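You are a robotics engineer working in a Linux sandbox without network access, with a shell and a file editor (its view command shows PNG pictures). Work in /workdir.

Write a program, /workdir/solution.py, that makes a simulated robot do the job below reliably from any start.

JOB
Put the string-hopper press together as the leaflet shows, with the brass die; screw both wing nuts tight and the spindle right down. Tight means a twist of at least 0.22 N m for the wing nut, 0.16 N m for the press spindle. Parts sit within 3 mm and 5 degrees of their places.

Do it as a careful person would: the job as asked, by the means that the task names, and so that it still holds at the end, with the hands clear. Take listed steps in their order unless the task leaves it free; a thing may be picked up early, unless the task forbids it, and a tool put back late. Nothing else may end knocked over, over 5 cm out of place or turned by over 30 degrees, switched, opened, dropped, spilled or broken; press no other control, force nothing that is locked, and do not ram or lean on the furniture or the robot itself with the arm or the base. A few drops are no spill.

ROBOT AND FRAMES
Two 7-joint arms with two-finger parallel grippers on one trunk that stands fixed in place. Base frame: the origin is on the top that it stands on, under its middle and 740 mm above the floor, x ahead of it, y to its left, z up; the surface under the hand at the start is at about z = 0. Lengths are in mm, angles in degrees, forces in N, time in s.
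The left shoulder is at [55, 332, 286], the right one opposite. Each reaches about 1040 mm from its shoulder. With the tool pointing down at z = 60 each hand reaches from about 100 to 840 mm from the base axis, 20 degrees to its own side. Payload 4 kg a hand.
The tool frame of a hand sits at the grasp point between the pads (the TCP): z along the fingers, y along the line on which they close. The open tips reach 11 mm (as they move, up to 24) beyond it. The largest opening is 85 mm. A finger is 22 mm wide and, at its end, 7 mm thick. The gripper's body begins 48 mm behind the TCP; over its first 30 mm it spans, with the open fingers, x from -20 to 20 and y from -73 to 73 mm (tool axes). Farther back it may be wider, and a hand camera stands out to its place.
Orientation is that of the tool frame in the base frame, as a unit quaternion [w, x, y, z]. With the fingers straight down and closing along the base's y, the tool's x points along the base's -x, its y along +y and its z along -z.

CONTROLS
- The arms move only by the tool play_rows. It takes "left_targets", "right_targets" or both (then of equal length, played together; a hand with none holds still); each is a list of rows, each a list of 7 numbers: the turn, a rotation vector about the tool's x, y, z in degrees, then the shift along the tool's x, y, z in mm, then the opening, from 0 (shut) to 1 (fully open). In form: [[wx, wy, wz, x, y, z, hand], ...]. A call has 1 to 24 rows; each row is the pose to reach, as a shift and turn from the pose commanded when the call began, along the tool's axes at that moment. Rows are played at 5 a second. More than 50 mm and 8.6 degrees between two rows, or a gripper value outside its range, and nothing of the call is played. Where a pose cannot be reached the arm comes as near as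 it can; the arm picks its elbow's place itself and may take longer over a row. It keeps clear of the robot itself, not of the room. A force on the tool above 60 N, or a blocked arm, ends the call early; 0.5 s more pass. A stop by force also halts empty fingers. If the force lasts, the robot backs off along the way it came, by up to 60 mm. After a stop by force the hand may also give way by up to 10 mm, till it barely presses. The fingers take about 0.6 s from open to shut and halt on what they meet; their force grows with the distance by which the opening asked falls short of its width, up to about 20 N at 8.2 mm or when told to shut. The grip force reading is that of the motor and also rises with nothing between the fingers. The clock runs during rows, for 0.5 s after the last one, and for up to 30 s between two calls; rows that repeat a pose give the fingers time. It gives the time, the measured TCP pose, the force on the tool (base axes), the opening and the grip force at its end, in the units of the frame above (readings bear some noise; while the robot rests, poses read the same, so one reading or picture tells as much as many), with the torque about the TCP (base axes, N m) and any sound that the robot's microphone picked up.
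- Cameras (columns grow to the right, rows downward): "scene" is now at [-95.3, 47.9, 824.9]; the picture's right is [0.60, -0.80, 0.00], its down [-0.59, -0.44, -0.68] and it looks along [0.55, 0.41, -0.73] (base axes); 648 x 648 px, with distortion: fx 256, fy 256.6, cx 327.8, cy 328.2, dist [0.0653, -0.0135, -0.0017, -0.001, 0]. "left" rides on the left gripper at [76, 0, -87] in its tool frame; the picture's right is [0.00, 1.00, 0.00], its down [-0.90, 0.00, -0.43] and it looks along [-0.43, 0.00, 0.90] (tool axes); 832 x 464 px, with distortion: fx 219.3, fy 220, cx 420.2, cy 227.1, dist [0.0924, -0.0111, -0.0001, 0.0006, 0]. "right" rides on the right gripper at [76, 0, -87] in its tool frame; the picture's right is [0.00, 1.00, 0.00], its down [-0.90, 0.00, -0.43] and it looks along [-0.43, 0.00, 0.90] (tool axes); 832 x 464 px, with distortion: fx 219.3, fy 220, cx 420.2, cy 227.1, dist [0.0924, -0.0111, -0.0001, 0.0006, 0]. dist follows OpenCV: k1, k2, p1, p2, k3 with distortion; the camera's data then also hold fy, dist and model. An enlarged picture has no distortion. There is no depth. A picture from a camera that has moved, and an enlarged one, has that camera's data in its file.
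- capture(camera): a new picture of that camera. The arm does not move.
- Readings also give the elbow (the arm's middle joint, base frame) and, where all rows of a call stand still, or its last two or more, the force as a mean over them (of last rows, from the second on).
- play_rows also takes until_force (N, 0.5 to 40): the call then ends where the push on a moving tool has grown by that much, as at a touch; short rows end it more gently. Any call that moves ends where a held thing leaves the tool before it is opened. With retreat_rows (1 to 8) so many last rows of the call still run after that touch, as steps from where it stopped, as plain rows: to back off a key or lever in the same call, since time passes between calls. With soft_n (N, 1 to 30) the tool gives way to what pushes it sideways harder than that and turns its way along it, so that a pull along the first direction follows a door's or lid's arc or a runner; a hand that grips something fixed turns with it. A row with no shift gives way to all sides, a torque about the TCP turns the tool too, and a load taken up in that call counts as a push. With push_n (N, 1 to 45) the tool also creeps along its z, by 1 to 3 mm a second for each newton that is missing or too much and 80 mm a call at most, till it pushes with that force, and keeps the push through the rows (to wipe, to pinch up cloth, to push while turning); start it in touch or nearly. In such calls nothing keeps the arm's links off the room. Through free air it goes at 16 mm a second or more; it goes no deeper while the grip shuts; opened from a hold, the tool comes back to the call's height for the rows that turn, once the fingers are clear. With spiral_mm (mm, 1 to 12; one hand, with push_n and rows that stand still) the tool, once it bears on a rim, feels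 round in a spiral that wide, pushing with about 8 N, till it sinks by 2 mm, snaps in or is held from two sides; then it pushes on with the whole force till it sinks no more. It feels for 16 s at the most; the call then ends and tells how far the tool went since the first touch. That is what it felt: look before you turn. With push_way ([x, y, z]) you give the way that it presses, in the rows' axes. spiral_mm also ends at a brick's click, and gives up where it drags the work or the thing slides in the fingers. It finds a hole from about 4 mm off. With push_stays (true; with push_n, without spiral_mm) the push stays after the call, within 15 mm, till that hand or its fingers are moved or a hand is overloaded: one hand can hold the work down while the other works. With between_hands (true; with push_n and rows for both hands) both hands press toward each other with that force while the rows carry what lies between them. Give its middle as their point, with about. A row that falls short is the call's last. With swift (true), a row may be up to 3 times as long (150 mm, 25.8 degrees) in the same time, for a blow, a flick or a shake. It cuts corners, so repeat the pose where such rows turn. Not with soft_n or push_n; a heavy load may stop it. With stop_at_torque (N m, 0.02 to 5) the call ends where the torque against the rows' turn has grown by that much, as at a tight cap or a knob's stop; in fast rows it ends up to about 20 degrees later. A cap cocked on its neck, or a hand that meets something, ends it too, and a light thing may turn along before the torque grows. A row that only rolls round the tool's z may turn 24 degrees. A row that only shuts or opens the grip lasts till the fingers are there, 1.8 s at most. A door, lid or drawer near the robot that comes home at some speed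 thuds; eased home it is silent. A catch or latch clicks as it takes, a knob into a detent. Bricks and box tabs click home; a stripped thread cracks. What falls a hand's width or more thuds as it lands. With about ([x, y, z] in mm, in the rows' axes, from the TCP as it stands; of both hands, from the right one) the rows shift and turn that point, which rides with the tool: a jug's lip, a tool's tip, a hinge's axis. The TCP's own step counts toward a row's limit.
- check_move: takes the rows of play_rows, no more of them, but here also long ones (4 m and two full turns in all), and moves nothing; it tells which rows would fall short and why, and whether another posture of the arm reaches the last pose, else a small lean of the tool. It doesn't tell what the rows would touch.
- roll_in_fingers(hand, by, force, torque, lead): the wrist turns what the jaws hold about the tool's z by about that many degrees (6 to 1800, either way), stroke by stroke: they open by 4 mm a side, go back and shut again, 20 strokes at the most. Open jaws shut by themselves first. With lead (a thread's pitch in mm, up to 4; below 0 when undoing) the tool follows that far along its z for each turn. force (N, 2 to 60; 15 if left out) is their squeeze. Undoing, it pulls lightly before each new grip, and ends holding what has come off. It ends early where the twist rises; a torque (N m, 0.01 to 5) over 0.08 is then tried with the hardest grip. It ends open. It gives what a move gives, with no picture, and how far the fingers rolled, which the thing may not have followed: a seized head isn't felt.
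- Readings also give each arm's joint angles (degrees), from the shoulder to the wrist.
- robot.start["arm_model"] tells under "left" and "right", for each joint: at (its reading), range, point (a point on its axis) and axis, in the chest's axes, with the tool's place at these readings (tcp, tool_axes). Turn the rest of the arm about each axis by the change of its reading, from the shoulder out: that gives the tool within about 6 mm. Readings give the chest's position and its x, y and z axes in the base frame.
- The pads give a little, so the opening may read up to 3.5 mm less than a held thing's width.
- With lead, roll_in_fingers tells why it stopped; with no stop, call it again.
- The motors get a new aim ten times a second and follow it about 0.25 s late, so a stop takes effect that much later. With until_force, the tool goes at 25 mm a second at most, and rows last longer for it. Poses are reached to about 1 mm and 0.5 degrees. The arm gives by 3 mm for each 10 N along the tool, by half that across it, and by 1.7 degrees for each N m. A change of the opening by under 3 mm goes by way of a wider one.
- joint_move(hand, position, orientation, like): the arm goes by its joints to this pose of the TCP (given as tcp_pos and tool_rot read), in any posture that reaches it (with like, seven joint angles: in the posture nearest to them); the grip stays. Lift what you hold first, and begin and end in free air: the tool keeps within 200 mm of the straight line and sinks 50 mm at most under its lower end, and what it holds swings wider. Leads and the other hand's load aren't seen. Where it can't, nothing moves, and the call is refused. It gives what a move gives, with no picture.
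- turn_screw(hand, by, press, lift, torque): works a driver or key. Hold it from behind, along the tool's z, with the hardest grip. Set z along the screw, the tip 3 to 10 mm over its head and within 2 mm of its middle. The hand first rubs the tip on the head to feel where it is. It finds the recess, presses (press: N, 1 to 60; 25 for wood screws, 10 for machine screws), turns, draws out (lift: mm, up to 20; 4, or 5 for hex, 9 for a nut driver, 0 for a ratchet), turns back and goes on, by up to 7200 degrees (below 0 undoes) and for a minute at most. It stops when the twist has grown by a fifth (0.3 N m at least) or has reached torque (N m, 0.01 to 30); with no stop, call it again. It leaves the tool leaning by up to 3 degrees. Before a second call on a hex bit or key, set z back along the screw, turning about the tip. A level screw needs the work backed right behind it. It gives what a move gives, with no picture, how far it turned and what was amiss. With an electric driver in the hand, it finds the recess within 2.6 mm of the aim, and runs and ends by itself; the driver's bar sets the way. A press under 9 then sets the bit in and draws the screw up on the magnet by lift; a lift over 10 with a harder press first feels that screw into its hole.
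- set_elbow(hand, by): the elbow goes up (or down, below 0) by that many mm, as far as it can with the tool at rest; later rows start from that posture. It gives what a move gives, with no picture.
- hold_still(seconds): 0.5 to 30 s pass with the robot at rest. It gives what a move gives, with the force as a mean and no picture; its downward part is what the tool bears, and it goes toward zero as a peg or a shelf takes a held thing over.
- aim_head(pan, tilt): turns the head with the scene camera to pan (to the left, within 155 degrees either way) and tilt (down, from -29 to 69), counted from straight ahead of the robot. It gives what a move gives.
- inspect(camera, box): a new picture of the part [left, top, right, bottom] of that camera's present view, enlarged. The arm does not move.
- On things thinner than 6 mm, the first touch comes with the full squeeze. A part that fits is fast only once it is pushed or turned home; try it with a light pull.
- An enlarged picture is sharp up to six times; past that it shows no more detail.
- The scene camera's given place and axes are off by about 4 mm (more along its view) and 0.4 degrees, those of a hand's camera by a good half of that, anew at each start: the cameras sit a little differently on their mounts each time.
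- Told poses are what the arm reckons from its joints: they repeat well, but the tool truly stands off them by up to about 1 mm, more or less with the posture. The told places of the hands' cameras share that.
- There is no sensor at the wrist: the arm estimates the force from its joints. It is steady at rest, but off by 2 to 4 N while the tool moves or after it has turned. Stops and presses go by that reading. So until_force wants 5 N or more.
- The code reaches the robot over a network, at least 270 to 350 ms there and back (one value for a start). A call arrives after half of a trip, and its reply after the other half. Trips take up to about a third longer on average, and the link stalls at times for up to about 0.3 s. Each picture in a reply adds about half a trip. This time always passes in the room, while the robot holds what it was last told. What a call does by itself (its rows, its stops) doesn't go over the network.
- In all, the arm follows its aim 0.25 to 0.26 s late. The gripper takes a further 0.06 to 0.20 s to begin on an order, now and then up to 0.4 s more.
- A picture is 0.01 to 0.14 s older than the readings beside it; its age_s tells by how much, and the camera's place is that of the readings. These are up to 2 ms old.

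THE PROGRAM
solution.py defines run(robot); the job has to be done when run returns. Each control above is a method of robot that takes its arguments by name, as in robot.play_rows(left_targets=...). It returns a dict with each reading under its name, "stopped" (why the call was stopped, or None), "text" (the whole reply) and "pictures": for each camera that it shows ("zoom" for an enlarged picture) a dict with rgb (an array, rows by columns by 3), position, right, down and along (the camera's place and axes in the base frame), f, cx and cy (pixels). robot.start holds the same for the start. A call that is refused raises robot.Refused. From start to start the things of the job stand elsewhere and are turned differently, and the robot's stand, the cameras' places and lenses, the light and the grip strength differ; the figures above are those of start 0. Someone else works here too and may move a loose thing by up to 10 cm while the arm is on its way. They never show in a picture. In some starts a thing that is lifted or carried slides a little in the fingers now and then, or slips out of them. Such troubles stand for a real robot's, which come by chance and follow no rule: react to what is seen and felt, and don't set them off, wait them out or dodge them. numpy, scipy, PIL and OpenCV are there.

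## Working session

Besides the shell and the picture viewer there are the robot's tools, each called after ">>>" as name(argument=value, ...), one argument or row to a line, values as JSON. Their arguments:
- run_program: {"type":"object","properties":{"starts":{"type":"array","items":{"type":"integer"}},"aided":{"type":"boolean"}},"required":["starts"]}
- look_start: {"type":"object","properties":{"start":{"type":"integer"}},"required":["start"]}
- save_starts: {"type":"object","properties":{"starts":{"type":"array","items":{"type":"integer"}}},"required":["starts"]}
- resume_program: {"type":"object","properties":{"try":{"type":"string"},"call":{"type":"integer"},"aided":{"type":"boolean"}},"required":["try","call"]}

Start 0 reads:
time: 0.0
left_tcp_pos: [168.2, 662.5, 349.1]
left_tool_rot: [0.0, -0.001, 1.0, -0.001]
left_ft_force: [0.0, 0.0, 0.0]
left_torque: [0.0, 0.0, 0.0]
left_width: 85.2
left_gripper_force: 0.1
left_joint angles: [-64.2, 5.1, 9.0, 93.4, -0.8, 81.6, -106.9]
left_elbow: [71.9, 367.1, 705.3]
right_tcp_pos: [368.7, 72.7, 345.8]
right_tool_rot: [0.0, 0.0, 1.0, 0.001]
right_ft_force: [0.0, 0.0, 0.0]
right_torque: [0.0, 0.0, 0.0]
right_width: 85.2
right_gripper_force: 0.1
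right_joint angles: [53.1, 27.2, 1.3, 63.6, -0.6, 89.1, 128.1]
right_elbow: [179.9, -178.9, 660.1]
chest position: [-0.0, -0.1, 285.8]
chest axes: [[1.0, -0.0002, 0.0], [0.0002, 1.0, 0.0], [0.0, 0.0, 1.0]]
head pan, tilt: [36.5, 47.1]
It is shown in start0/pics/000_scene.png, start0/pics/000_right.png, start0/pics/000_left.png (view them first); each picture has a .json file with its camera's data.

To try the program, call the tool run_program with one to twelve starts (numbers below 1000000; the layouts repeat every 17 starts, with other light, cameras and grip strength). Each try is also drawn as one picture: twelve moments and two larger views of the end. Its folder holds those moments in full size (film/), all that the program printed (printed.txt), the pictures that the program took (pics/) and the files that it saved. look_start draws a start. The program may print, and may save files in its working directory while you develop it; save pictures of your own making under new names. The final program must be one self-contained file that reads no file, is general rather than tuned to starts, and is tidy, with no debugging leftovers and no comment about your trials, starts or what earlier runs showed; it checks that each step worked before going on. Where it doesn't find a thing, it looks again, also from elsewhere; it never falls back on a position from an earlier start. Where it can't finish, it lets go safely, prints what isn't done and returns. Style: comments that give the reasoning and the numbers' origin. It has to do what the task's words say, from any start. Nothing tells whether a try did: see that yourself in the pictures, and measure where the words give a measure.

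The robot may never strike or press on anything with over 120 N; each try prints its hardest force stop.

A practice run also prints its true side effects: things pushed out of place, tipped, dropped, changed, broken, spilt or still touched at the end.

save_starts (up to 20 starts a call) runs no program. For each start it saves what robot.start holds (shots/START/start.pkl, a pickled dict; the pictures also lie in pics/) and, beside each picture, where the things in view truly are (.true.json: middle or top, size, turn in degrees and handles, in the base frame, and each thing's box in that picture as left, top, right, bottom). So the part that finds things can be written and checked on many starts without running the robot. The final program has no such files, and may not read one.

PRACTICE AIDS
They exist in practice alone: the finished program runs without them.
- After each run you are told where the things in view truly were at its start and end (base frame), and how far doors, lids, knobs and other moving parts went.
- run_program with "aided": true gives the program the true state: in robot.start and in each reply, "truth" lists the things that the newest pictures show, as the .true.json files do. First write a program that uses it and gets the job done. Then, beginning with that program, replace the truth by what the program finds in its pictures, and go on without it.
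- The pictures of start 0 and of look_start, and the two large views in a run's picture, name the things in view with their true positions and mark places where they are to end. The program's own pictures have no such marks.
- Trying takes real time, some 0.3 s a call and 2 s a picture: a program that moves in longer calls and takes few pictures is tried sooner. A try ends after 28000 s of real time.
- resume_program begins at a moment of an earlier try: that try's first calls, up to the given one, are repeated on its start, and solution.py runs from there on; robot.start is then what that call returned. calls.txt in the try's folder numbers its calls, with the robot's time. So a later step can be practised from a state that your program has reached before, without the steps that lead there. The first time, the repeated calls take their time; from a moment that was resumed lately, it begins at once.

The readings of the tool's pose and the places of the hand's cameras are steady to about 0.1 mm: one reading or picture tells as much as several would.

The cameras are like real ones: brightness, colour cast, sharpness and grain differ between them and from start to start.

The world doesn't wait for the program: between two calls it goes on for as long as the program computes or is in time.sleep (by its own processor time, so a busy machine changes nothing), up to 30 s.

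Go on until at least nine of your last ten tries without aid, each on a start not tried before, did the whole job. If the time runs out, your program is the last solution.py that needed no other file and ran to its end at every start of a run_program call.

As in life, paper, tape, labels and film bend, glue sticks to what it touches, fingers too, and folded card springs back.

```bash
cd /workdir && ls -laR . | head -50 && cat start0/pics/*.json | head -200; nproc; free -g
```

```text
.:
total 16
drwxr-xr-x  4 agent agent 4096 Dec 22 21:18 .
drwxr-xr-x 22 root  root  4096 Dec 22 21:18 ..
drwxr-xr-x  2 agent agent 4096 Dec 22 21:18 pics
drwxr-xr-x  3 agent agent 4096 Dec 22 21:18 start0

./pics:
total 8
drwxr-xr-x 2 agent agent 4096 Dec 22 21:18 .
drwxr-xr-x 4 agent agent 4096 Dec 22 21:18 ..

./start0:
total 12
drwxr-xr-x 3 agent agent 4096 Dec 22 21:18 .
drwxr-xr-x 4 agent agent 4096 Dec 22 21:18 ..
drwxr-xr-x 2 agent agent 4096 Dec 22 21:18 pics

./start0/pics:
total 1764
drwxr-xr-x 2 agent agent   4096 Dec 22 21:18 .
drwxr-xr-x 3 agent agent   4096 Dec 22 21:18 ..
-rw-r--r-- 1 agent agent    269 Jan  1  1970 000_left.json
-rw-r--r-- 1 agent agent 535958 Jan  1  1970 000_left.png
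-rw-r--r-- 1 agent agent    270 Jan  1  1970 000_right.json
-rw-r--r-- 1 agent agent 589827 Jan  1  1970 000_right.png
-rw-r--r-- 1 agent agent    270 Jan  1  1970 000_scene.json
-rw-r--r-- 1 agent agent 653768 Jan  1  1970 000_scene.png
{"position": [92.3, 662.1, 436.0], "right": [-0.0, 1.0, -0.0011], "down": [0.9029, 0.0004, 0.4298], "along": [0.4298, -0.0009, -0.9029], "f": 219.3, "cx": 420.2, "cy": 227.1, "fy": 220.0, "dist": [0.0924, -0.0111, -0.0001, 0.0006, 0], "model": "radial", "age_s": 0.032}{"position": [292.1, 72.9, 432.5], "right": [0.0011, 1.0, 0.0015], "down": [0.9031, -0.0017, 0.4295], "along": [0.4295, 0.0009, -0.9031], "f": 219.3, "cx": 420.2, "cy": 227.1, "fy": 220.0, "dist": [0.0924, -0.0111, -0.0001, 0.0006, 0], "model": "radial", "age_s": 0.041}{"position": [-95.3, 47.9, 824.9], "right": [0.5951, -0.8037, 0.0], "down": [-0.5889, -0.436, -0.6806], "along": [0.547, 0.405, -0.7327], "f": 256.0, "cx": 327.8, "cy": 328.2, "fy": 256.6, "dist": [0.0653, -0.0135, -0.0017, -0.001, 0], "model": "radial", "age_s": 0.027}2
               total        used        free      shared  buff/cache   available
Mem:               3           0           3           0           0           3
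Swap:              0           0           0
```

View /workdir/start0/pics/000_scene.png

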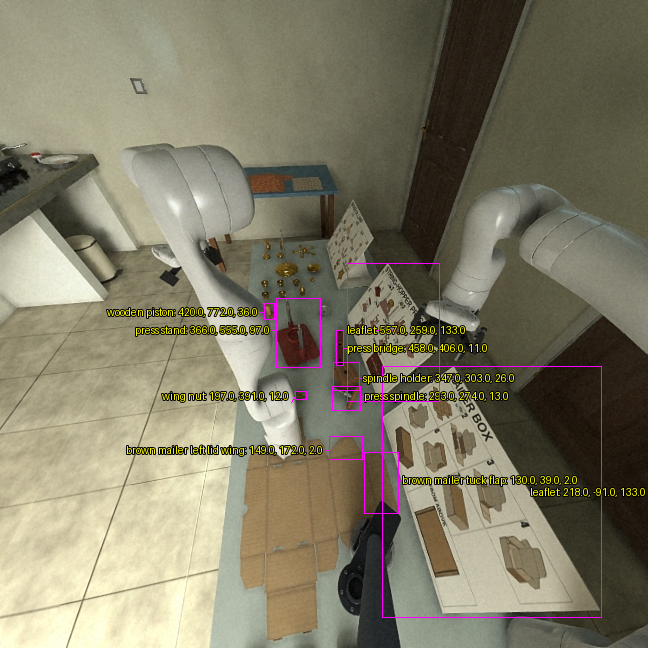

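View /workdir/start0/pics/000_right.png

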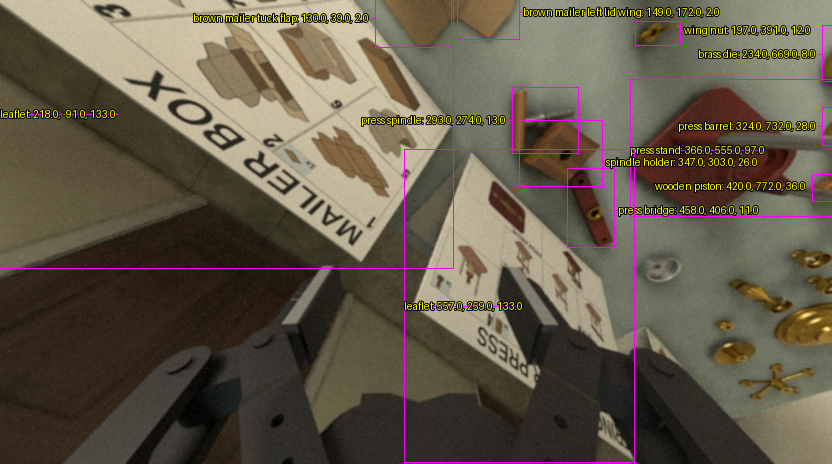

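View /workdir/start0/pics/000_left.png

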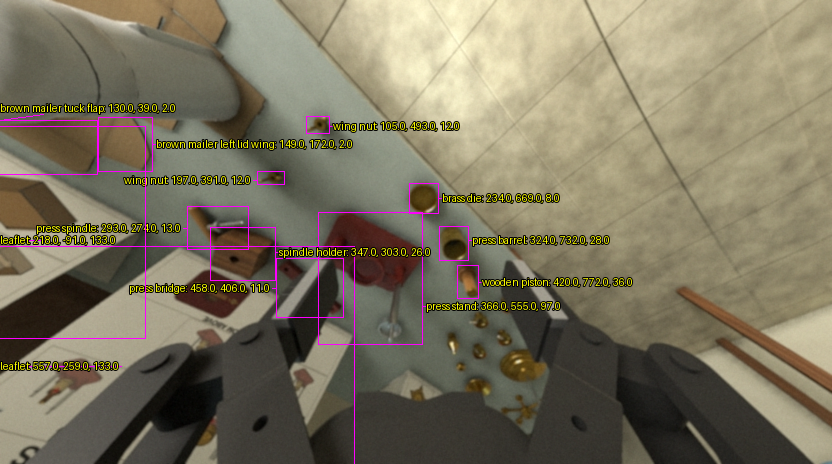

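>>> save_starts(
  starts=[0,1,2,3,4,5,6,7,8,9,10,11,12,13,14,15,16],
)

```text
shots/0: start.pkl, pics/000_scene.true.json, pics/000_right.true.json, pics/000_left.true.json
start 1: the simulator could not run this start; take another
shots/2: start.pkl, pics/000_scene.true.json, pics/000_right.true.json, pics/000_left.true.json
shots/3: start.pkl, pics/000_scene.true.json, pics/000_right.true.json, pics/000_left.true.json
shots/4: start.pkl, pics/000_scene.true.json, pics/000_right.true.json, pics/000_left.true.json
shots/5: start.pkl, pics/000_scene.true.json, pics/000_right.true.json, pics/000_left.true.json
shots/6: start.pkl, pics/000_scene.true.json, pics/000_right.true.json, pics/000_left.true.json
start 7: the simulator could not run this start; take another
shots/8: start.pkl, pics/000_scene.true.json, pics/000_right.true.json, pics/000_left.true.json
shots/9: start.pkl, pics/000_scene.true.json, pics/000_right.true.json, pics/000_left.true.json
shots/10: start.pkl, pics/000_scene.true.json, pics/000_right.true.json, pics/000_left.true.json
shots/11: start.pkl, pics/000_scene.true.json, pics/000_right.true.json, pics/000_left.true.json
shots/12: start.pkl, pics/000_scene.true.json, pics/000_right.true.json, pics/000_left.true.json
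shots/13: start.pkl, pics/000_scene.true.json, pics/000_right.true.json, pics/000_left.true.json
start 14: the simulator could not run this start; take another
shots/15: start.pkl, pics/000_scene.true.json, pics/000_right.true.json, pics/000_left.true.json
start 16: the simulator could not run this start; take another
```

```bash
cd /workdir && ls -R shots/0; python3 -c "
import json,pickle
for c in ['scene','left','right']:
    d=json.load(open(f'shots/0/pics/000_{c}.true.json'))
    print(c)
    if isinstance(d,dict):
        for k,v in d.items(): 
            if isinstance(v,list):
                print(k)
                for e in v: print('  ',e)
            else: print(k,v)
    else:
        for e in d: print(e)
s=pickle.load(open('shots/0/start.pkl','rb'))
for k,v in s.items():
    if k!='pictures': print(k,v)
print({k:{a:(b if a!='rgb' else b.shape) for a,b in v.items()} for k,v in s['pictures'].items()})
"
```

```text
shots/0:
pics
start.pkl

shots/0/pics:
000_left.json
000_left.png
000_left.true.json
000_right.json
000_right.png
000_right.true.json
000_scene.json
000_scene.png
000_scene.true.json
scene
time_s 0.0
things
   {'name': 'press stand', 'centre': [366.0, 555.0, 97.0], 'size': [200.0, 140.0, 194.0], 'yaw': 59.0, 'tilt': 0, 'foot_top_z': [0.0, 194.0], 'box': [276, 298, 320, 367]}
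   {'name': 'brass die', 'centre': [234.0, 669.0, 8.0], 'size': [58.0, 58.0, 16.0], 'yaw': -90.0, 'tilt': 0, 'foot_top_z': [0.0, 16.0]}
   {'name': 'press barrel', 'centre': [324.0, 732.0, 28.0], 'size': [51.0, 51.0, 56.0], 'yaw': -16.0, 'tilt': 0, 'foot_top_z': [0.0, 56.0]}
   {'name': 'wooden piston', 'centre': [420.0, 772.0, 36.0], 'size': [44.0, 44.0, 72.0], 'yaw': -31.0, 'tilt': 0, 'foot_top_z': [0.0, 72.0], 'box': [264, 303, 274, 319]}
   {'name': 'press bridge', 'centre': [458.0, 406.0, 11.0], 'size': [172.0, 26.0, 22.0], 'yaw': -146.0, 'tilt': 0, 'foot_top_z': [0.0, 22.0], 'box': [336, 330, 343, 365]}
   {'name': 'wing nut', 'centre': [105.0, 493.0, 12.0], 'size': [42.0, 19.0, 25.0], 'yaw': 120.0, 'tilt': 0, 'foot_top_z': [0.0, 25.0]}
   {'name': 'wing nut', 'centre': [197.0, 391.0, 12.0], 'size': [42.0, 19.0, 25.0], 'yaw': 101.0, 'tilt': 0, 'foot_top_z': [0.0, 25.0], 'box': [295, 391, 306, 399]}
   {'name': 'press spindle', 'centre': [293.0, 274.0, 13.0], 'size': [90.0, 24.0, 90.0], 'yaw': 10.0, 'tilt': 96, 'foot_top_z': [-4.0, 30.0], 'box': [332, 386, 360, 410]}
   {'name': 'leaflet', 'centre': [218.0, -91.0, 133.0], 'size': [420.0, 193.0, 265.0], 'yaw': -135.0, 'tilt': 0, 'foot_top_z': [0.0, 265.0], 'box': [382, 366, 601, 617]}
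   {'name': 'leaflet', 'centre': [557.0, 259.0, 133.0], 'size': [420.0, 193.0, 265.0], 'yaw': -132.0, 'tilt': 0, 'foot_top_z': [0.0, 265.0], 'box': [347, 263, 439, 401]}
   {'name': 'spindle holder', 'centre': [347.0, 303.0, 26.0], 'size': [70.0, 70.0, 52.0], 'yaw': -120.0, 'tilt': 0, 'foot_top_z': [0.0, 52.0], 'box': [333, 362, 359, 390]}
   {'name': 'brown mailer tuck flap', 'centre': [130.0, 39.0, 2.0], 'handles': [[144.0, 26.0, 2.0]], 'moves': 'turns', 'axis': [-0.71, -0.71, 0.0], 'pivot': [111.0, 59.0, 2.0], 'now': -0.0, 'shut_open': [90.0, 0.0], 'box': [364, 452, 398, 513]}
   {'name': 'brown mailer left lid wing', 'centre': [149.0, 172.0, 2.0], 'handles': [[172.0, 180.0, 2.0]], 'moves': 'turns', 'axis': [0.71, -0.71, 0.0], 'pivot': [131.0, 158.0, 2.0], 'now': 0.0, 'shut_open': [90.0, 0.0], 'box': [329, 436, 362, 459]}
left
time_s 0.0
things
   {'name': 'press stand', 'centre': [366.0, 555.0, 97.0], 'size': [200.0, 140.0, 194.0], 'yaw': 59.0, 'tilt': 0, 'foot_top_z': [0.0, 194.0], 'box': [318, 212, 422, 344]}
   {'name': 'brass die', 'centre': [234.0, 669.0, 8.0], 'size': [58.0, 58.0, 16.0], 'yaw': -90.0, 'tilt': 0, 'foot_top_z': [0.0, 16.0], 'box': [409, 183, 438, 213]}
   {'name': 'press barrel', 'centre': [324.0, 732.0, 28.0], 'size': [51.0, 51.0, 56.0], 'yaw': -16.0, 'tilt': 0, 'foot_top_z': [0.0, 56.0], 'box': [439, 226, 468, 260]}
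   {'name': 'wooden piston', 'centre': [420.0, 772.0, 36.0], 'size': [44.0, 44.0, 72.0], 'yaw': -31.0, 'tilt': 0, 'foot_top_z': [0.0, 72.0], 'box': [457, 265, 478, 298]}
   {'name': 'press bridge', 'centre': [458.0, 406.0, 11.0], 'size': [172.0, 26.0, 22.0], 'yaw': -146.0, 'tilt': 0, 'foot_top_z': [0.0, 22.0], 'box': [276, 258, 343, 317]}
   {'name': 'wing nut', 'centre': [105.0, 493.0, 12.0], 'size': [42.0, 19.0, 25.0], 'yaw': 120.0, 'tilt': 0, 'foot_top_z': [0.0, 25.0], 'box': [306, 116, 329, 133]}
   {'name': 'wing nut', 'centre': [197.0, 391.0, 12.0], 'size': [42.0, 19.0, 25.0], 'yaw': 101.0, 'tilt': 0, 'foot_top_z': [0.0, 25.0], 'box': [257, 171, 284, 184]}
   {'name': 'press spindle', 'centre': [293.0, 274.0, 13.0], 'size': [90.0, 24.0, 90.0], 'yaw': 10.0, 'tilt': 96, 'foot_top_z': [-4.0, 30.0], 'box': [187, 206, 248, 249]}
   {'name': 'leaflet', 'centre': [218.0, -91.0, 133.0], 'size': [420.0, 193.0, 265.0], 'yaw': -135.0, 'tilt': 0, 'foot_top_z': [0.0, 265.0], 'box': [-49, 126, 145, 338]}
   {'name': 'leaflet', 'centre': [557.0, 259.0, 133.0], 'size': [420.0, 193.0, 265.0], 'yaw': -132.0, 'tilt': 0, 'foot_top_z': [0.0, 265.0], 'box': [-51, 246, 354, 489]}
   {'name': 'spindle holder', 'centre': [347.0, 303.0, 26.0], 'size': [70.0, 70.0, 52.0], 'yaw': -120.0, 'tilt': 0, 'foot_top_z': [0.0, 52.0], 'box': [210, 227, 275, 280]}
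   {'name': 'brown mailer tuck flap', 'centre': [130.0, 39.0, 2.0], 'handles': [[144.0, 26.0, 2.0]], 'moves': 'turns', 'axis': [-0.71, -0.71, 0.0], 'pivot': [111.0, 59.0, 2.0], 'now': -0.0, 'shut_open': [90.0, 0.0], 'box': [-10, 120, 97, 174]}
   {'name': 'brown mailer left lid wing', 'centre': [149.0, 172.0, 2.0], 'handles': [[172.0, 180.0, 2.0]], 'moves': 'turns', 'axis': [0.71, -0.71, 0.0], 'pivot': [131.0, 158.0, 2.0], 'now': 0.0, 'shut_open': [90.0, 0.0], 'box': [98, 117, 152, 171]}
right
time_s 0.0
things
   {'name': 'press stand', 'centre': [366.0, 555.0, 97.0], 'size': [200.0, 140.0, 194.0], 'yaw': 59.0, 'tilt': 0, 'foot_top_z': [0.0, 194.0], 'box': [630, 79, 893, 216]}
   {'name': 'brass die', 'centre': [234.0, 669.0, 8.0], 'size': [58.0, 58.0, 16.0], 'yaw': -90.0, 'tilt': 0, 'foot_top_z': [0.0, 16.0], 'box': [822, 25, 894, 81]}
   {'name': 'press barrel', 'centre': [324.0, 732.0, 28.0], 'size': [51.0, 51.0, 56.0], 'yaw': -16.0, 'tilt': 0, 'foot_top_z': [0.0, 56.0], 'box': [822, 107, 892, 145]}
   {'name': 'wooden piston', 'centre': [420.0, 772.0, 36.0], 'size': [44.0, 44.0, 72.0], 'yaw': -31.0, 'tilt': 0, 'foot_top_z': [0.0, 72.0], 'box': [812, 174, 891, 201]}
   {'name': 'press bridge', 'centre': [458.0, 406.0, 11.0], 'size': [172.0, 26.0, 22.0], 'yaw': -146.0, 'tilt': 0, 'foot_top_z': [0.0, 22.0], 'box': [567, 168, 614, 247]}
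   {'name': 'wing nut', 'centre': [105.0, 493.0, 12.0], 'size': [42.0, 19.0, 25.0], 'yaw': 120.0, 'tilt': 0, 'foot_top_z': [0.0, 25.0]}
   {'name': 'wing nut', 'centre': [197.0, 391.0, 12.0], 'size': [42.0, 19.0, 25.0], 'yaw': 101.0, 'tilt': 0, 'foot_top_z': [0.0, 25.0], 'box': [635, 21, 680, 45]}
   {'name': 'press spindle', 'centre': [293.0, 274.0, 13.0], 'size': [90.0, 24.0, 90.0], 'yaw': 10.0, 'tilt': 96, 'foot_top_z': [-4.0, 30.0], 'box': [512, 87, 578, 153]}
   {'name': 'leaflet', 'centre': [218.0, -91.0, 133.0], 'size': [420.0, 193.0, 265.0], 'yaw': -135.0, 'tilt': 0, 'foot_top_z': [0.0, 265.0], 'box': [-51, -35, 453, 268]}
   {'name': 'leaflet', 'centre': [557.0, 259.0, 133.0], 'size': [420.0, 193.0, 265.0], 'yaw': -132.0, 'tilt': 0, 'foot_top_z': [0.0, 265.0], 'box': [404, 149, 634, 462]}
   {'name': 'spindle holder', 'centre': [347.0, 303.0, 26.0], 'size': [70.0, 70.0, 52.0], 'yaw': -120.0, 'tilt': 0, 'foot_top_z': [0.0, 52.0], 'box': [519, 120, 602, 186]}
   {'name': 'brown mailer tuck flap', 'centre': [130.0, 39.0, 2.0], 'handles': [[144.0, 26.0, 2.0]], 'moves': 'turns', 'axis': [-0.71, -0.71, 0.0], 'pivot': [111.0, 59.0, 2.0], 'now': -0.0, 'shut_open': [90.0, 0.0], 'box': [375, -12, 451, 47]}
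   {'name': 'brown mailer left lid wing', 'centre': [149.0, 172.0, 2.0], 'handles': [[172.0, 180.0, 2.0]], 'moves': 'turns', 'axis': [0.71, -0.71, 0.0], 'pivot': [131.0, 158.0, 2.0], 'now': 0.0, 'shut_open': [90.0, 0.0], 'box': [457, -14, 519, 39]}
stopped None
text time: 0.0
left_tcp_pos: [168.2, 662.5, 349.1]
left_tool_rot: [0.0, -0.001, 1.0, -0.001]
left_ft_force: [0.0, 0.0, 0.0]
left_torque: [0.0, 0.0, 0.0]
left_width: 85.2
left_gripper_force: 0.1
left_joint angles: [-64.2, 5.1, 9.0, 93.4, -0.8, 81.6, -106.9]
left_elbow: [71.9, 367.1, 705.3]
right_tcp_pos: [368.7, 72.7, 345.8]
right_tool_rot: [0.0, 0.0, 1.0, 0.001]
right_ft_force: [0.0, 0.0, 0.0]
right_torque: [0.0, 0.0, 0.0]
right_width: 85.2
right_gripper_force: 0.1
right_joint angles: [53.1, 27.2, 1.3, 63.6, -0.6, 89.1, 128.1]
right_elbow: [179.9, -178.9, 660.1]
chest position: [-0.0, -0.1, 285.8]
chest axes: [[1.0, -0.0002, 0.0], [0.0002, 1.0, 0.0], [0.0, 0.0, 1.0]]
head pan, tilt: [36.5, 47.1]
time 0.0
left_tcp_pos [168.2, 662.5, 349.1]
left_tool_rot [0.0, -0.001, 1.0, -0.001]
left_ft_force [0.0, 0.0, 0.0]
left_torque [0.0, 0.0, 0.0]
left_width 85.2
left_gripper_force 0.1
left_joint angles [-64.2, 5.1, 9.0, 93.4, -0.8, 81.6, -106.9]
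left_elbow [71.9, 367.1, 705.3]
right_tcp_pos [368.7, 72.7, 345.8]
right_tool_rot [0.0, 0.0, 1.0, 0.001]
right_ft_force [0.0, 0.0, 0.0]
right_torque [0.0, 0.0, 0.0]
right_width 85.2
right_gripper_force 0.1
right_joint angles [53.1, 27.2, 1.3, 63.6, -0.6, 89.1, 128.1]
right_elbow [179.9, -178.9, 660.1]
chest position [-0.0, -0.1, 285.8]
chest axes [[1.0, -0.0002, 0.0], [0.0002, 1.0, 0.0], [0.0, 0.0, 1.0]]
head pan, tilt [36.5, 47.1]
arm_model {'left': {'at': [-64.17, 5.11, 8.96, 93.38, -0.83, 81.62, -106.86], 'range': [[-175.0, 175.0], [-126.0, 126.0], [-175.0, 175.0], [2.0, 145.0], [-175.0, 175.0], [-117.0, 117.0], [-175.0, 175.0]], 'point': [[60.0, 330.0, -128.3], [55.2, 332.3, 0.0], [57.6, 352.0, 209.6], [71.8, 367.0, 419.0], [137.5, 562.5, 388.4], [167.9, 662.8, 372.9], [168.2, 662.6, 205.4]], 'axis': [[0.0, 0.0, -1.0], [-0.9001, 0.4357, 0.0], [0.0388, 0.0801, 0.996], [-0.9567, 0.2908, 0.0139], [0.2858, 0.947, -0.1466], [-0.9574, 0.2888, -0.0005], [0.0003, -0.0009, -1.0]], 'slides': [False, False, False, False, False, False, False], 'tcp': [168.2, 662.5, 63.4], 'tool_axes': [[-1.0, -0.0013, -0.0003], [-0.0013, 1.0, -0.0009], [0.0003, -0.0009, -1.0]]}, 'right': {'at': [53.07, 27.23, 1.31, 63.62, -0.65, 89.1, 128.11], 'range': [[-175.0, 175.0], [-126.0, 126.0], [-175.0, 175.0], [2.0, 145.0], [-175.0, 175.0], [-117.0, 117.0], [-175.0, 175.0]], 'point': [[60.0, -330.0, -128.3], [64.3, -333.2, 0.0], [127.2, -260.1, 187.1], [180.0, -179.2, 374.1], [303.6, -11.3, 371.0], [368.8, 72.1, 369.4], [368.7, 72.5, 202.0]], 'axis': [[0.0, 0.0, 1.0], [-0.7994, 0.6008, 0.0], [-0.2749, -0.3657, -0.8892], [-0.787, 0.6169, -0.0104], [-0.617, -0.7868, 0.0146], [-0.7869, 0.6171, 0.0009], [0.0, -0.0014, 1.0]], 'slides': [False, False, False, False, False, False, False], 'tcp': [368.7, 72.7,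 59.9], 'tool_axes': [[-1.0, -0.0002, 0.0], [-0.0002, 1.0, 0.0014], [0.0, 0.0014, -1.0]]}}
{'scene': {'position': array([-95.3,  47.9, 824.9]), 'right': array([ 0.5951, -0.8037,  0.    ]), 'down': array([-0.5889, -0.436 , -0.6806]), 'along': array([ 0.547 ,  0.405 , -0.7327]), 'f': 256.0, 'cx': 327.8, 'cy': 328.2, 'fy': 256.6, 'dist': array([ 0.0653, -0.0135, -0.0017, -0.001 ,  0.    ]), 'model': 'radial', 'age_s': 0.027, 'rgb': (648, 648, 3)}, 'right': {'position': array([292.1,  72.9, 432.5]), 'right': array([0.0011, 1.    , 0.0015]), 'down': array([ 0.9031, -0.0017,  0.4295]), 'along': array([ 4.295e-01,  9.000e-04, -9.031e-01]), 'f': 219.3, 'cx': 420.2, 'cy': 227.1, 'fy': 220.0, 'dist': array([ 0.0924, -0.0111, -0.0001,  0.0006,  0.    ]), 'model': 'radial', 'age_s': 0.041, 'rgb': (464, 832, 3)}, 'left': {'position': array([ 92.3, 662.1, 436. ]), 'right': array([-0.    ,  1.    , -0.0011]), 'down': array([9.029e-01, 4.000e-04, 4.298e-01]), 'along': array([ 4.298e-01, -9.000e-04, -9.029e-01]), 'f': 219.3, 'cx': 420.2, 'cy': 227.1, 'fy': 220.0, 'dist': array([ 0.0924, -0.0111, -0.0001,  0.0006,  0.    ]), 'model': 'radial', 'age_s': 0.032, 'rgb': (464, 832, 3)}}
```

```bash
cd /workdir && cat > lay.py <<'E'
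import json,pickle,glob,os,sys
import numpy as np
ss=sorted(int(os.path.basename(p)) for p in glob.glob('shots/*'))
if len(sys.argv)>1: ss=[int(a) for a in sys.argv[1:]]
for s in ss:
    st=pickle.load(open(f'shots/{s}/start.pkl','rb'))
    print('==',s,'L',st['left_tcp_pos'],st['left_tool_rot'],'R',st['right_tcp_pos'],st['right_tool_rot'],'chest',st['chest position'],st['chest axes'][0],st['head pan, tilt'], st['pictures']['scene']['position'])
    seen={}
    for c in ['scene','left','right']:
        for e in json.load(open(f'shots/{s}/pics/000_{c}.true.json'))['things']:
            seen[(e['name'],tuple(e['centre']))]=e
    for e in seen.values():
        if 'size' in e: print('   ',e['name'],e['centre'],e['size'],e['yaw'],e['tilt'],e['foot_top_z'])
E
python3 lay.py
```

```text
== 0 L [168.2, 662.5, 349.1] [0.0, -0.001, 1.0, -0.001] R [368.7, 72.7, 345.8] [0.0, 0.0, 1.0, 0.001] chest [-0.0, -0.1, 285.8] [1.0, -0.0002, 0.0] [36.5, 47.1] [-95.3  47.9 824.9]
    press stand [366.0, 555.0, 97.0] [200.0, 140.0, 194.0] 59.0 0 [0.0, 194.0]
    brass die [234.0, 669.0, 8.0] [58.0, 58.0, 16.0] -90.0 0 [0.0, 16.0]
    press barrel [324.0, 732.0, 28.0] [51.0, 51.0, 56.0] -16.0 0 [0.0, 56.0]
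    wooden piston [420.0, 772.0, 36.0] [44.0, 44.0, 72.0] -31.0 0 [0.0, 72.0]
    press bridge [458.0, 406.0, 11.0] [172.0, 26.0, 22.0] -146.0 0 [0.0, 22.0]
    wing nut [105.0, 493.0, 12.0] [42.0, 19.0, 25.0] 120.0 0 [0.0, 25.0]
    wing nut [197.0, 391.0, 12.0] [42.0, 19.0, 25.0] 101.0 0 [0.0, 25.0]
    press spindle [293.0, 274.0, 13.0] [90.0, 24.0, 90.0] 10.0 96 [-4.0, 30.0]
    leaflet [218.0, -91.0, 133.0] [420.0, 193.0, 265.0] -135.0 0 [0.0, 265.0]
    leaflet [557.0, 259.0, 133.0] [420.0, 193.0, 265.0] -132.0 0 [0.0, 265.0]
    spindle holder [347.0, 303.0, 26.0] [70.0, 70.0, 52.0] -120.0 0 [0.0, 52.0]
== 2 L [428.4, 460.6, 369.2] [0.001, -0.001, 1.0, -0.001] R [369.7, 65.6, 303.8] [-0.001, 0.001, 1.0, 0.0] chest [-0.1, 0.0, 285.8] [1.0, -0.0002, 0.0] [32.6, 57.6] [-100.9   37.7  811.2]
    press stand [407.0, 489.0, 97.0] [200.0, 140.0, 194.0] -83.0 0 [0.0, 194.0]
    brass die [438.0, 776.0, 8.0] [58.0, 58.0, 16.0] 157.0 0 [0.0, 16.0]
    press barrel [509.0, 703.0, 28.0] [51.0, 51.0, 56.0] 13.0 0 [0.0, 56.0]
    wooden piston [538.0, 612.0, 36.0] [44.0, 44.0, 72.0] -102.0 0 [0.0, 72.0]
    press bridge [498.0, 356.0, 11.0] [172.0, 26.0, 22.0] 47.0 0 [0.0, 22.0]
    wing nut [192.0, 515.0, 12.0] [42.0, 19.0, 25.0] 9.0 0 [0.0, 25.0]
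    wing nut [241.0, 436.0, 12.0] [42.0, 19.0, 25.0] 157.0 0 [0.0, 25.0]
    press spindle [295.0, 198.0, 13.0] [90.0, 24.0, 90.0] 69.0 96 [-4.0, 30.0]
    leaflet [252.0, -124.0, 133.0] [420.0, 193.0, 265.0] -135.0 0 [0.0, 265.0]
    leaflet [615.0, 216.0, 133.0] [420.0, 193.0, 265.0] -136.0 0 [0.0, 265.0]
    spindle holder [318.0, 325.0, 26.0] [70.0, 70.0, 52.0] -135.0 0 [0.0, 52.0]
    star die [626.0, 548.0, 8.0] [58.0, 58.0, 16.0] 45.0 0 [0.0, 16.0]
== 3 L [168.2, 662.6, 327.8] [0.0, 0.0, 1.0, 0.0] R [373.1, 49.2, 328.2] [0.0, 0.0, 1.0, 0.0] chest [-0.1, -0.2, 285.8] [1.0, -0.0002, 0.0] [48.8, 52.7] [-110.5   56.6  817.3]
    press stand [373.0, 537.0, 97.0] [200.0, 140.0, 194.0] -144.0 0 [0.0, 194.0]
    brass die [288.0, 673.0, 8.0] [58.0, 58.0, 16.0] -93.0 0 [0.0, 16.0]
    press barrel [526.0, 734.0, 28.0] [51.0, 51.0, 56.0] 50.0 0 [0.0, 56.0]
    wooden piston [460.0, 689.0, 36.0] [44.0, 44.0, 72.0] -77.0 0 [0.0, 72.0]
    press bridge [499.0, 469.0, 11.0] [172.0, 26.0, 22.0] 52.0 0 [0.0, 22.0]
    wing nut [169.0, 530.0, 12.0] [42.0, 19.0, 25.0] -128.0 0 [0.0, 25.0]
    wing nut [176.0, 454.0, 12.0] [42.0, 19.0, 25.0] -137.0 0 [0.0, 25.0]
    press spindle [317.0, 251.0, 13.0] [90.0, 24.0, 90.0] 44.0 96 [-4.0, 30.0]
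    leaflet [218.0, -91.0, 133.0] [420.0, 193.0, 265.0] -135.0 0 [0.0, 265.0]
    leaflet [595.0, 282.0, 133.0] [420.0, 193.0, 265.0] -133.0 0 [0.0, 265.0]
    spindle holder [283.0, 361.0, 26.0] [70.0, 70.0, 52.0] -135.0 0 [0.0, 52.0]
== 4 L [459.9, -0.5, 369.9] [0.0, 0.0, 1.0, 0.0] R [476.4, -581.8, 275.1] [-0.001, -0.001, 1.0, 0.001] chest [0.1, -0.0, 285.7] [1.0, 0.0, 0.0] [-28.6, 68.8] [-110.5  -27.   798.9]
    press stand [235.0, -215.0, 97.0] [200.0, 140.0, 194.0] 89.0 0 [0.0, 194.0]
    brass die [370.0, -481.0, 8.0] [58.0, 58.0, 16.0] 74.0 0 [0.0, 16.0]
    press barrel [388.0, -172.0, 28.0] [51.0, 51.0, 56.0] -55.0 0 [0.0, 56.0]
    press bridge [81.0, -189.0, 11.0] [172.0, 26.0, 22.0] -124.0 0 [0.0, 22.0]
    wing nut [398.0, -54.0, 12.0] [42.0, 19.0, 25.0] 22.0 0 [0.0, 25.0]
    wing nut [328.0, -32.0, 12.0] [42.0, 19.0, 25.0] 178.0 0 [0.0, 25.0]
    press spindle [253.0, 18.0, 12.0] [90.0, 24.0, 90.0] 158.0 91 [-3.0, 28.0]
    oil cup [368.0, -569.0, 14.0] [49.0, 36.0, 28.0] 65.0 0 [0.0, 28.0]
    oil cup [369.0, -659.0, 14.0] [49.0, 36.0, 28.0] 100.0 0 [0.0, 28.0]
    oil cup [282.0, -564.0, 14.0] [49.0, 36.0, 28.0] 120.0 0 [0.0, 28.0]
    oil cup [290.0, -653.0, 14.0] [49.0, 36.0, 28.0] 90.0 0 [0.0, 28.0]
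    lamp foot [255.0, -800.0, 115.0] [128.0, 128.0, 230.0] 90.0 0 [0.0, 230.0]
== 5 L [435.6, 451.2, 342.2] [0.0, 0.0, 1.0, 0.0] R [376.0, 11.4, 295.2] [0.0, 0.0, 1.0, 0.0] chest [-0.1, 0.0, 285.7] [1.0, -0.0002, 0.0] [45.2, 57.0] [-110.2   50.2  811.9]
    press stand [377.0, 602.0, 97.0] [200.0, 140.0, 194.0] 119.0 0 [0.0, 194.0]
    brass die [416.0, 783.0, 8.0] [58.0, 58.0, 16.0] 176.0 0 [0.0, 16.0]
    press barrel [289.0, 766.0, 28.0] [51.0, 51.0, 56.0] 90.0 0 [0.0, 56.0]
    wooden piston [503.0, 724.0, 36.0] [44.0, 44.0, 72.0] 162.0 0 [0.0, 72.0]
    press bridge [473.0, 410.0, 11.0] [172.0, 26.0, 22.0] 31.0 0 [0.0, 22.0]
    wing nut [195.0, 467.0, 12.0] [42.0, 19.0, 25.0] -20.0 0 [0.0, 25.0]
    wing nut [242.0, 529.0, 12.0] [42.0, 19.0, 25.0] -53.0 0 [0.0, 25.0]
    press spindle [361.0, 301.0, 13.0] [90.0, 24.0, 90.0] 37.0 96 [-4.0, 30.0]
    leaflet [218.0, -91.0, 133.0] [420.0, 193.0, 265.0] -135.0 0 [0.0, 265.0]
    leaflet [635.0, 358.0, 133.0] [420.0, 193.0, 265.0] -135.0 0 [0.0, 265.0]
    spindle holder [283.0, 361.0, 26.0] [70.0, 70.0, 52.0] -135.0 0 [0.0, 52.0]
    star die [591.0, 583.0, 8.0] [58.0, 58.0, 16.0] 45.0 0 [0.0, 16.0]
== 6 L [419.9, 624.2, 278.4] [0.0, 0.0, 1.0, 0.0] R [373.8, 43.0, 270.9] [0.0, 0.0, 1.0, 0.0] chest [-0.0, 0.1, 285.7] [1.0, -0.0002, 0.0] [30.8, 46.6] [-90.6  41.4 825.6]
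    press stand [388.0, 551.0, 97.0] [200.0, 140.0, 194.0] -132.0 0 [0.0, 194.0]
    brass die [397.0, 756.0, 8.0] [58.0, 58.0, 16.0] 175.0 0 [0.0, 16.0]
    press barrel [272.0, 607.0, 28.0] [51.0, 51.0, 56.0] -129.0 0 [0.0, 56.0]
    wooden piston [588.0, 650.0, 36.0] [44.0, 44.0, 72.0] -9.0 0 [0.0, 72.0]
    press bridge [466.0, 401.0, 11.0] [172.0, 26.0, 22.0] -100.0 0 [0.0, 22.0]
    wing nut [209.0, 577.0, 12.0] [42.0, 19.0, 25.0] -164.0 0 [0.0, 25.0]
    wing nut [225.0, 498.0, 12.0] [42.0, 19.0, 25.0] 108.0 0 [0.0, 25.0]
    press spindle [201.0, 398.0, 13.0] [90.0, 24.0, 90.0] 135.0 96 [-4.0, 30.0]
    leaflet [252.0, -122.0, 133.0] [420.0, 193.0, 265.0] -136.0 0 [0.0, 265.0]
    star die [626.0, 548.0, 8.0] [58.0, 58.0, 16.0] 45.0 0 [0.0, 16.0]
    oil cup [589.0, 775.0, 14.0] [49.0, 36.0, 28.0] -105.0 0 [0.0, 28.0]
    oil cup [531.0, 839.0, 14.0] [49.0, 36.0, 28.0] -160.0 0 [0.0, 28.0]
    lotus knob [665.0, 714.0, 27.0] [29.0, 29.0, 53.0] 45.0 0 [0.0, 53.0]
    spindle holder [318.0, 325.0, 26.0] [70.0, 70.0, 52.0] -135.0 0 [0.0, 52.0]
== 8 L [73.1, 804.7, 294.2] [0.0, 0.0, 1.0, 0.0] R [370.3, 67.8, 370.0] [0.0, 0.0, 1.0, 0.0] chest [0.0, -0.0, 285.8] [1.0, -0.0002, 0.0] [39.5, 47.2] [-97.9  51.1 824.8]
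    press stand [367.0, 595.0, 97.0] [200.0, 140.0, 194.0] -133.0 0 [0.0, 194.0]
    brass die [177.0, 575.0, 8.0] [58.0, 58.0, 16.0] 141.0 0 [0.0, 16.0]
    press barrel [436.0, 762.0, 28.0] [51.0, 51.0, 56.0] 14.0 0 [0.0, 56.0]
    wooden piston [523.0, 691.0, 36.0] [44.0, 44.0, 72.0] 34.0 0 [0.0, 72.0]
    press bridge [430.0, 414.0, 11.0] [172.0, 26.0, 22.0] -125.0 0 [0.0, 22.0]
    wing nut [118.0, 529.0, 12.0] [42.0, 19.0, 25.0] 51.0 0 [0.0, 25.0]
    wing nut [204.0, 491.0, 12.0] [42.0, 19.0, 25.0] 172.0 0 [0.0, 25.0]
    press spindle [317.0, 250.0, 13.0] [90.0, 24.0, 90.0] -40.0 96 [-4.0, 30.0]
    leaflet [218.0, -91.0, 133.0] [420.0, 193.0, 265.0] -135.0 0 [0.0, 265.0]
== 9 L [451.4, -84.6, 300.6] [-0.001, 0.0, 1.0, 0.0] R [413.7, -455.9, 317.5] [0.0, 0.0, 1.0, 0.0] chest [0.1, -0.0, 285.7] [1.0, -0.0002, 0.0] [-43.1, 59.3] [-110.4  -46.4  809.1]
    press stand [197.0, -400.0, 97.0] [200.0, 140.0, 194.0] 85.0 0 [0.0, 194.0]
    brass die [140.0, -570.0, 8.0] [58.0, 58.0, 16.0] 52.0 0 [0.0, 16.0]
    press barrel [272.0, -569.0, 28.0] [51.0, 51.0, 56.0] 174.0 0 [0.0, 56.0]
    wooden piston [65.0, -681.0, 36.0] [44.0, 44.0, 72.0] 67.0 0 [0.0, 72.0]
    press bridge [319.0, -300.0, 11.0] [172.0, 26.0, 22.0] -89.0 0 [0.0, 22.0]
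    wing nut [356.0, -117.0, 12.0] [42.0, 19.0, 25.0] 117.0 0 [0.0, 25.0]
    wing nut [249.0, -210.0, 12.0] [42.0, 19.0, 25.0] 28.0 0 [0.0, 25.0]
    press spindle [72.0, -116.0, 13.0] [90.0, 24.0, 90.0] 174.0 96 [-4.0, 30.0]
    oil cup [318.0, -719.0, 14.0] [49.0, 36.0, 28.0] 65.0 0 [0.0, 28.0]
    brown mailer [240.0, 130.0, 2.0] [191.0, 113.0, 3.0] 90.0 0 [0.0, 3.0]
== 10 L [207.6, 781.2, 306.7] [0.0, 0.001, 1.0, 0.0] R [375.7, 20.4, 346.9] [0.0, 0.001, 1.0, 0.0] chest [-0.1, 0.1, 285.6] [1.0, -0.0002, 0.0] [51.7, 56.0] [-115.5   56.4  813.2]
    press stand [300.0, 600.0, 97.0] [200.0, 140.0, 194.0] -94.0 0 [0.0, 194.0]
    brass die [372.0, 779.0, 8.0] [58.0, 58.0, 16.0] 35.0 0 [0.0, 16.0]
    press barrel [438.0, 704.0, 28.0] [51.0, 51.0, 56.0] 12.0 0 [0.0, 56.0]
    wooden piston [542.0, 652.0, 36.0] [44.0, 44.0, 72.0] 9.0 0 [0.0, 72.0]
    press bridge [416.0, 343.0, 11.0] [172.0, 26.0, 22.0] 46.0 0 [0.0, 22.0]
    wing nut [123.0, 548.0, 12.0] [42.0, 19.0, 25.0] -90.0 0 [0.0, 25.0]
    wing nut [166.0, 388.0, 12.0] [42.0, 19.0, 25.0] 136.0 0 [0.0, 25.0]
    press spindle [451.0, 487.0, 13.0] [90.0, 24.0, 90.0] 46.0 96 [-4.0, 30.0]
    leaflet [218.0, -91.0, 133.0] [420.0, 193.0, 265.0] -135.0 0 [0.0, 265.0]
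    oil cup [496.0, 874.0, 14.0] [49.0, 36.0, 28.0] -160.0 0 [0.0, 28.0]
== 11 L [168.7, 662.5, 344.0] [0.0, 0.001, 1.0, 0.0] R [376.0, 0.1, 341.4] [0.0, 0.0, 1.0, 0.0] chest [0.0, 0.2, 285.9] [1.0, -0.0002, 0.0] [53.8, 44.2] [-111.    66.8  829.1]
    press stand [398.0, 497.0, 97.0] [200.0, 140.0, 194.0] 59.0 0 [0.0, 194.0]
    brass die [335.0, 708.0, 8.0] [58.0, 58.0, 16.0] 60.0 0 [0.0, 16.0]
    press barrel [430.0, 744.0, 28.0] [51.0, 51.0, 56.0] 134.0 0 [0.0, 56.0]
    wooden piston [255.0, 638.0, 36.0] [44.0, 44.0, 72.0] -110.0 0 [0.0, 72.0]
    press bridge [463.0, 370.0, 11.0] [172.0, 26.0, 22.0] 41.0 0 [0.0, 22.0]
    wing nut [225.0, 556.0, 12.0] [42.0, 19.0, 25.0] -143.0 0 [0.0, 25.0]
    wing nut [185.0, 433.0, 12.0] [42.0, 19.0, 25.0] 24.0 0 [0.0, 25.0]
    press spindle [247.0, 411.0, 35.0] [90.0, 24.0, 90.0] 52.0 45 [-6.0, 76.0]
    leaflet [218.0, -91.0, 133.0] [420.0, 193.0, 265.0] -135.0 0 [0.0, 265.0]
== 12 L [384.3, 495.0, 316.8] [-0.001, -0.001, 1.0, -0.001] R [375.9, 3.7, 276.6] [0.0, 0.0, 1.0, 0.0] chest [-0.1, -0.1, 285.8] [1.0, 0.0, 0.0] [45.4, 52.6] [-107.2   53.6  817.5]
    press stand [402.0, 511.0, 97.0] [200.0, 140.0, 194.0] -47.0 0 [0.0, 194.0]
    brass die [213.0, 527.0, 8.0] [58.0, 58.0, 16.0] 129.0 0 [0.0, 16.0]
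    press barrel [470.0, 631.0, 28.0] [51.0, 51.0, 56.0] 167.0 0 [0.0, 56.0]
    wooden piston [559.0, 694.0, 36.0] [44.0, 44.0, 72.0] -98.0 0 [0.0, 72.0]
    press bridge [450.0, 327.0, 11.0] [172.0, 26.0, 22.0] -130.0 0 [0.0, 22.0]
    wing nut [298.0, 412.0, 12.0] [42.0, 19.0, 25.0] 136.0 0 [0.0, 25.0]
    wing nut [192.0, 453.0, 12.0] [42.0, 19.0, 25.0] -72.0 0 [0.0, 25.0]
    press spindle [346.0, 208.0, 13.0] [90.0, 24.0, 90.0] 61.0 96 [-4.0, 30.0]
    leaflet [252.0, -123.0, 133.0] [420.0, 193.0, 265.0] -136.0 0 [0.0, 265.0]
    spindle holder [318.0, 325.0, 26.0] [70.0, 70.0, 52.0] -135.0 0 [0.0, 52.0]
    star die [626.0, 548.0, 8.0] [58.0, 58.0, 16.0] 45.0 0 [0.0, 16.0]
    leaflet [672.0, 283.0, 133.0] [420.0, 193.0, 265.0] -133.0 0 [0.0, 265.0]
== 13 L [419.2, 466.6, 366.3] [0.001, 0.0, 1.0, 0.0] R [373.3, 48.8, 283.5] [0.001, 0.0, 1.0, 0.0] chest [-0.1, -0.1, 285.8] [1.0, -0.0002, 0.0] [44.8, 48.5] [-103.9   55.9  823.1]
    press stand [372.0, 546.0, 97.0] [200.0, 140.0, 194.0] -143.0 0 [0.0, 194.0]
    brass die [157.0, 502.0, 8.0] [58.0, 58.0, 16.0] -7.0 0 [0.0, 16.0]
    press barrel [381.0, 787.0, 28.0] [51.0, 51.0, 56.0] 99.0 0 [0.0, 56.0]
    wooden piston [657.0, 645.0, 36.0] [44.0, 44.0, 72.0] 139.0 0 [0.0, 72.0]
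    press bridge [494.0, 468.0, 11.0] [172.0, 26.0, 22.0] -141.0 0 [0.0, 22.0]
    wing nut [182.0, 366.0, 12.0] [42.0, 19.0, 25.0] 64.0 0 [0.0, 25.0]
    wing nut [222.0, 433.0, 12.0] [42.0, 19.0, 25.0] 169.0 0 [0.0, 25.0]
    press spindle [398.0, 322.0, 13.0] [90.0, 24.0, 90.0] -42.0 96 [-4.0, 30.0]
    leaflet [218.0, -91.0, 133.0] [420.0, 193.0, 265.0] -135.0 0 [0.0, 265.0]
    leaflet [622.0, 308.0, 133.0] [420.0, 193.0, 265.0] -133.0 0 [0.0, 265.0]
    spindle holder [283.0, 361.0, 26.0] [70.0, 70.0, 52.0] -135.0 0 [0.0, 52.0]
    star die [591.0, 583.0, 8.0] [58.0, 58.0, 16.0] 45.0 0 [0.0, 16.0]
== 15 L [168.3, 662.3, 334.4] [0.0, 0.001, 1.0, 0.0] R [370.5, 67.0, 300.4] [0.001, 0.0, 1.0, 0.001] chest [-0.1, 0.0, 286.0] [1.0, -0.0002, 0.0] [29.5, 51.5] [-93.6  37.7 818.9]
    press stand [368.0, 592.0, 97.0] [200.0, 140.0, 194.0] -142.0 0 [0.0, 194.0]
    brass die [446.0, 740.0, 8.0] [58.0, 58.0, 16.0] -55.0 0 [0.0, 16.0]
    press barrel [193.0, 629.0, 28.0] [51.0, 51.0, 56.0] -126.0 0 [0.0, 56.0]
    wooden piston [408.0, 834.0, 36.0] [44.0, 44.0, 72.0] 1.0 0 [0.0, 72.0]
    press bridge [461.0, 473.0, 11.0] [172.0, 26.0, 22.0] 16.0 0 [0.0, 22.0]
    wing nut [137.0, 420.0, 12.0] [42.0, 19.0, 25.0] 98.0 0 [0.0, 25.0]
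    wing nut [227.0, 476.0, 12.0] [42.0, 19.0, 25.0] -150.0 0 [0.0, 25.0]
    press spindle [346.0, 298.0, 13.0] [90.0, 24.0, 90.0] 136.0 96 [-4.0, 30.0]
    leaflet [218.0, -91.0, 133.0] [420.0, 193.0, 265.0] -135.0 0 [0.0, 265.0]
    spindle holder [283.0, 361.0, 26.0] [70.0, 70.0, 52.0] -135.0 0 [0.0, 52.0]
```

```bash
cd /workdir && python3 -c "
from PIL import Image
import glob,os
ss=sorted(int(os.path.basename(p)) for p in glob.glob('shots/*'))
for j in range(0,len(ss),6):
    W=Image.new('RGB',(648*3,648*2))
    for i,s in enumerate(ss[j:j+6]):
        W.paste(Image.open(f'shots/{s}/pics/000_scene.png'),(648*(i%3),648*(i//3)))
    W.save(f'pics/ov{j//6}.png')
"; python3 -c "import cv2,scipy,numpy,sys;print(cv2.__version__,scipy.__version__,numpy.__version__,sys.version)"; pip list 2>/dev/null; which gcc g++ cc
```

```text
4.12.0 1.16.1 2.3.5 3.13.15 (main, Aug  5 2026, 12:25:43) [GCC 15.3.0]which: no gcc in (/usr/local/sbin:/usr/local/bin:/usr/sbin:/usr/bin:/sbin:/bin)
which: no g++ in (/usr/local/sbin:/usr/local/bin:/usr/sbin:/usr/bin:/sbin:/bin)
which: no cc in (/usr/local/sbin:/usr/local/bin:/usr/sbin:/usr/bin:/sbin:/bin)
```

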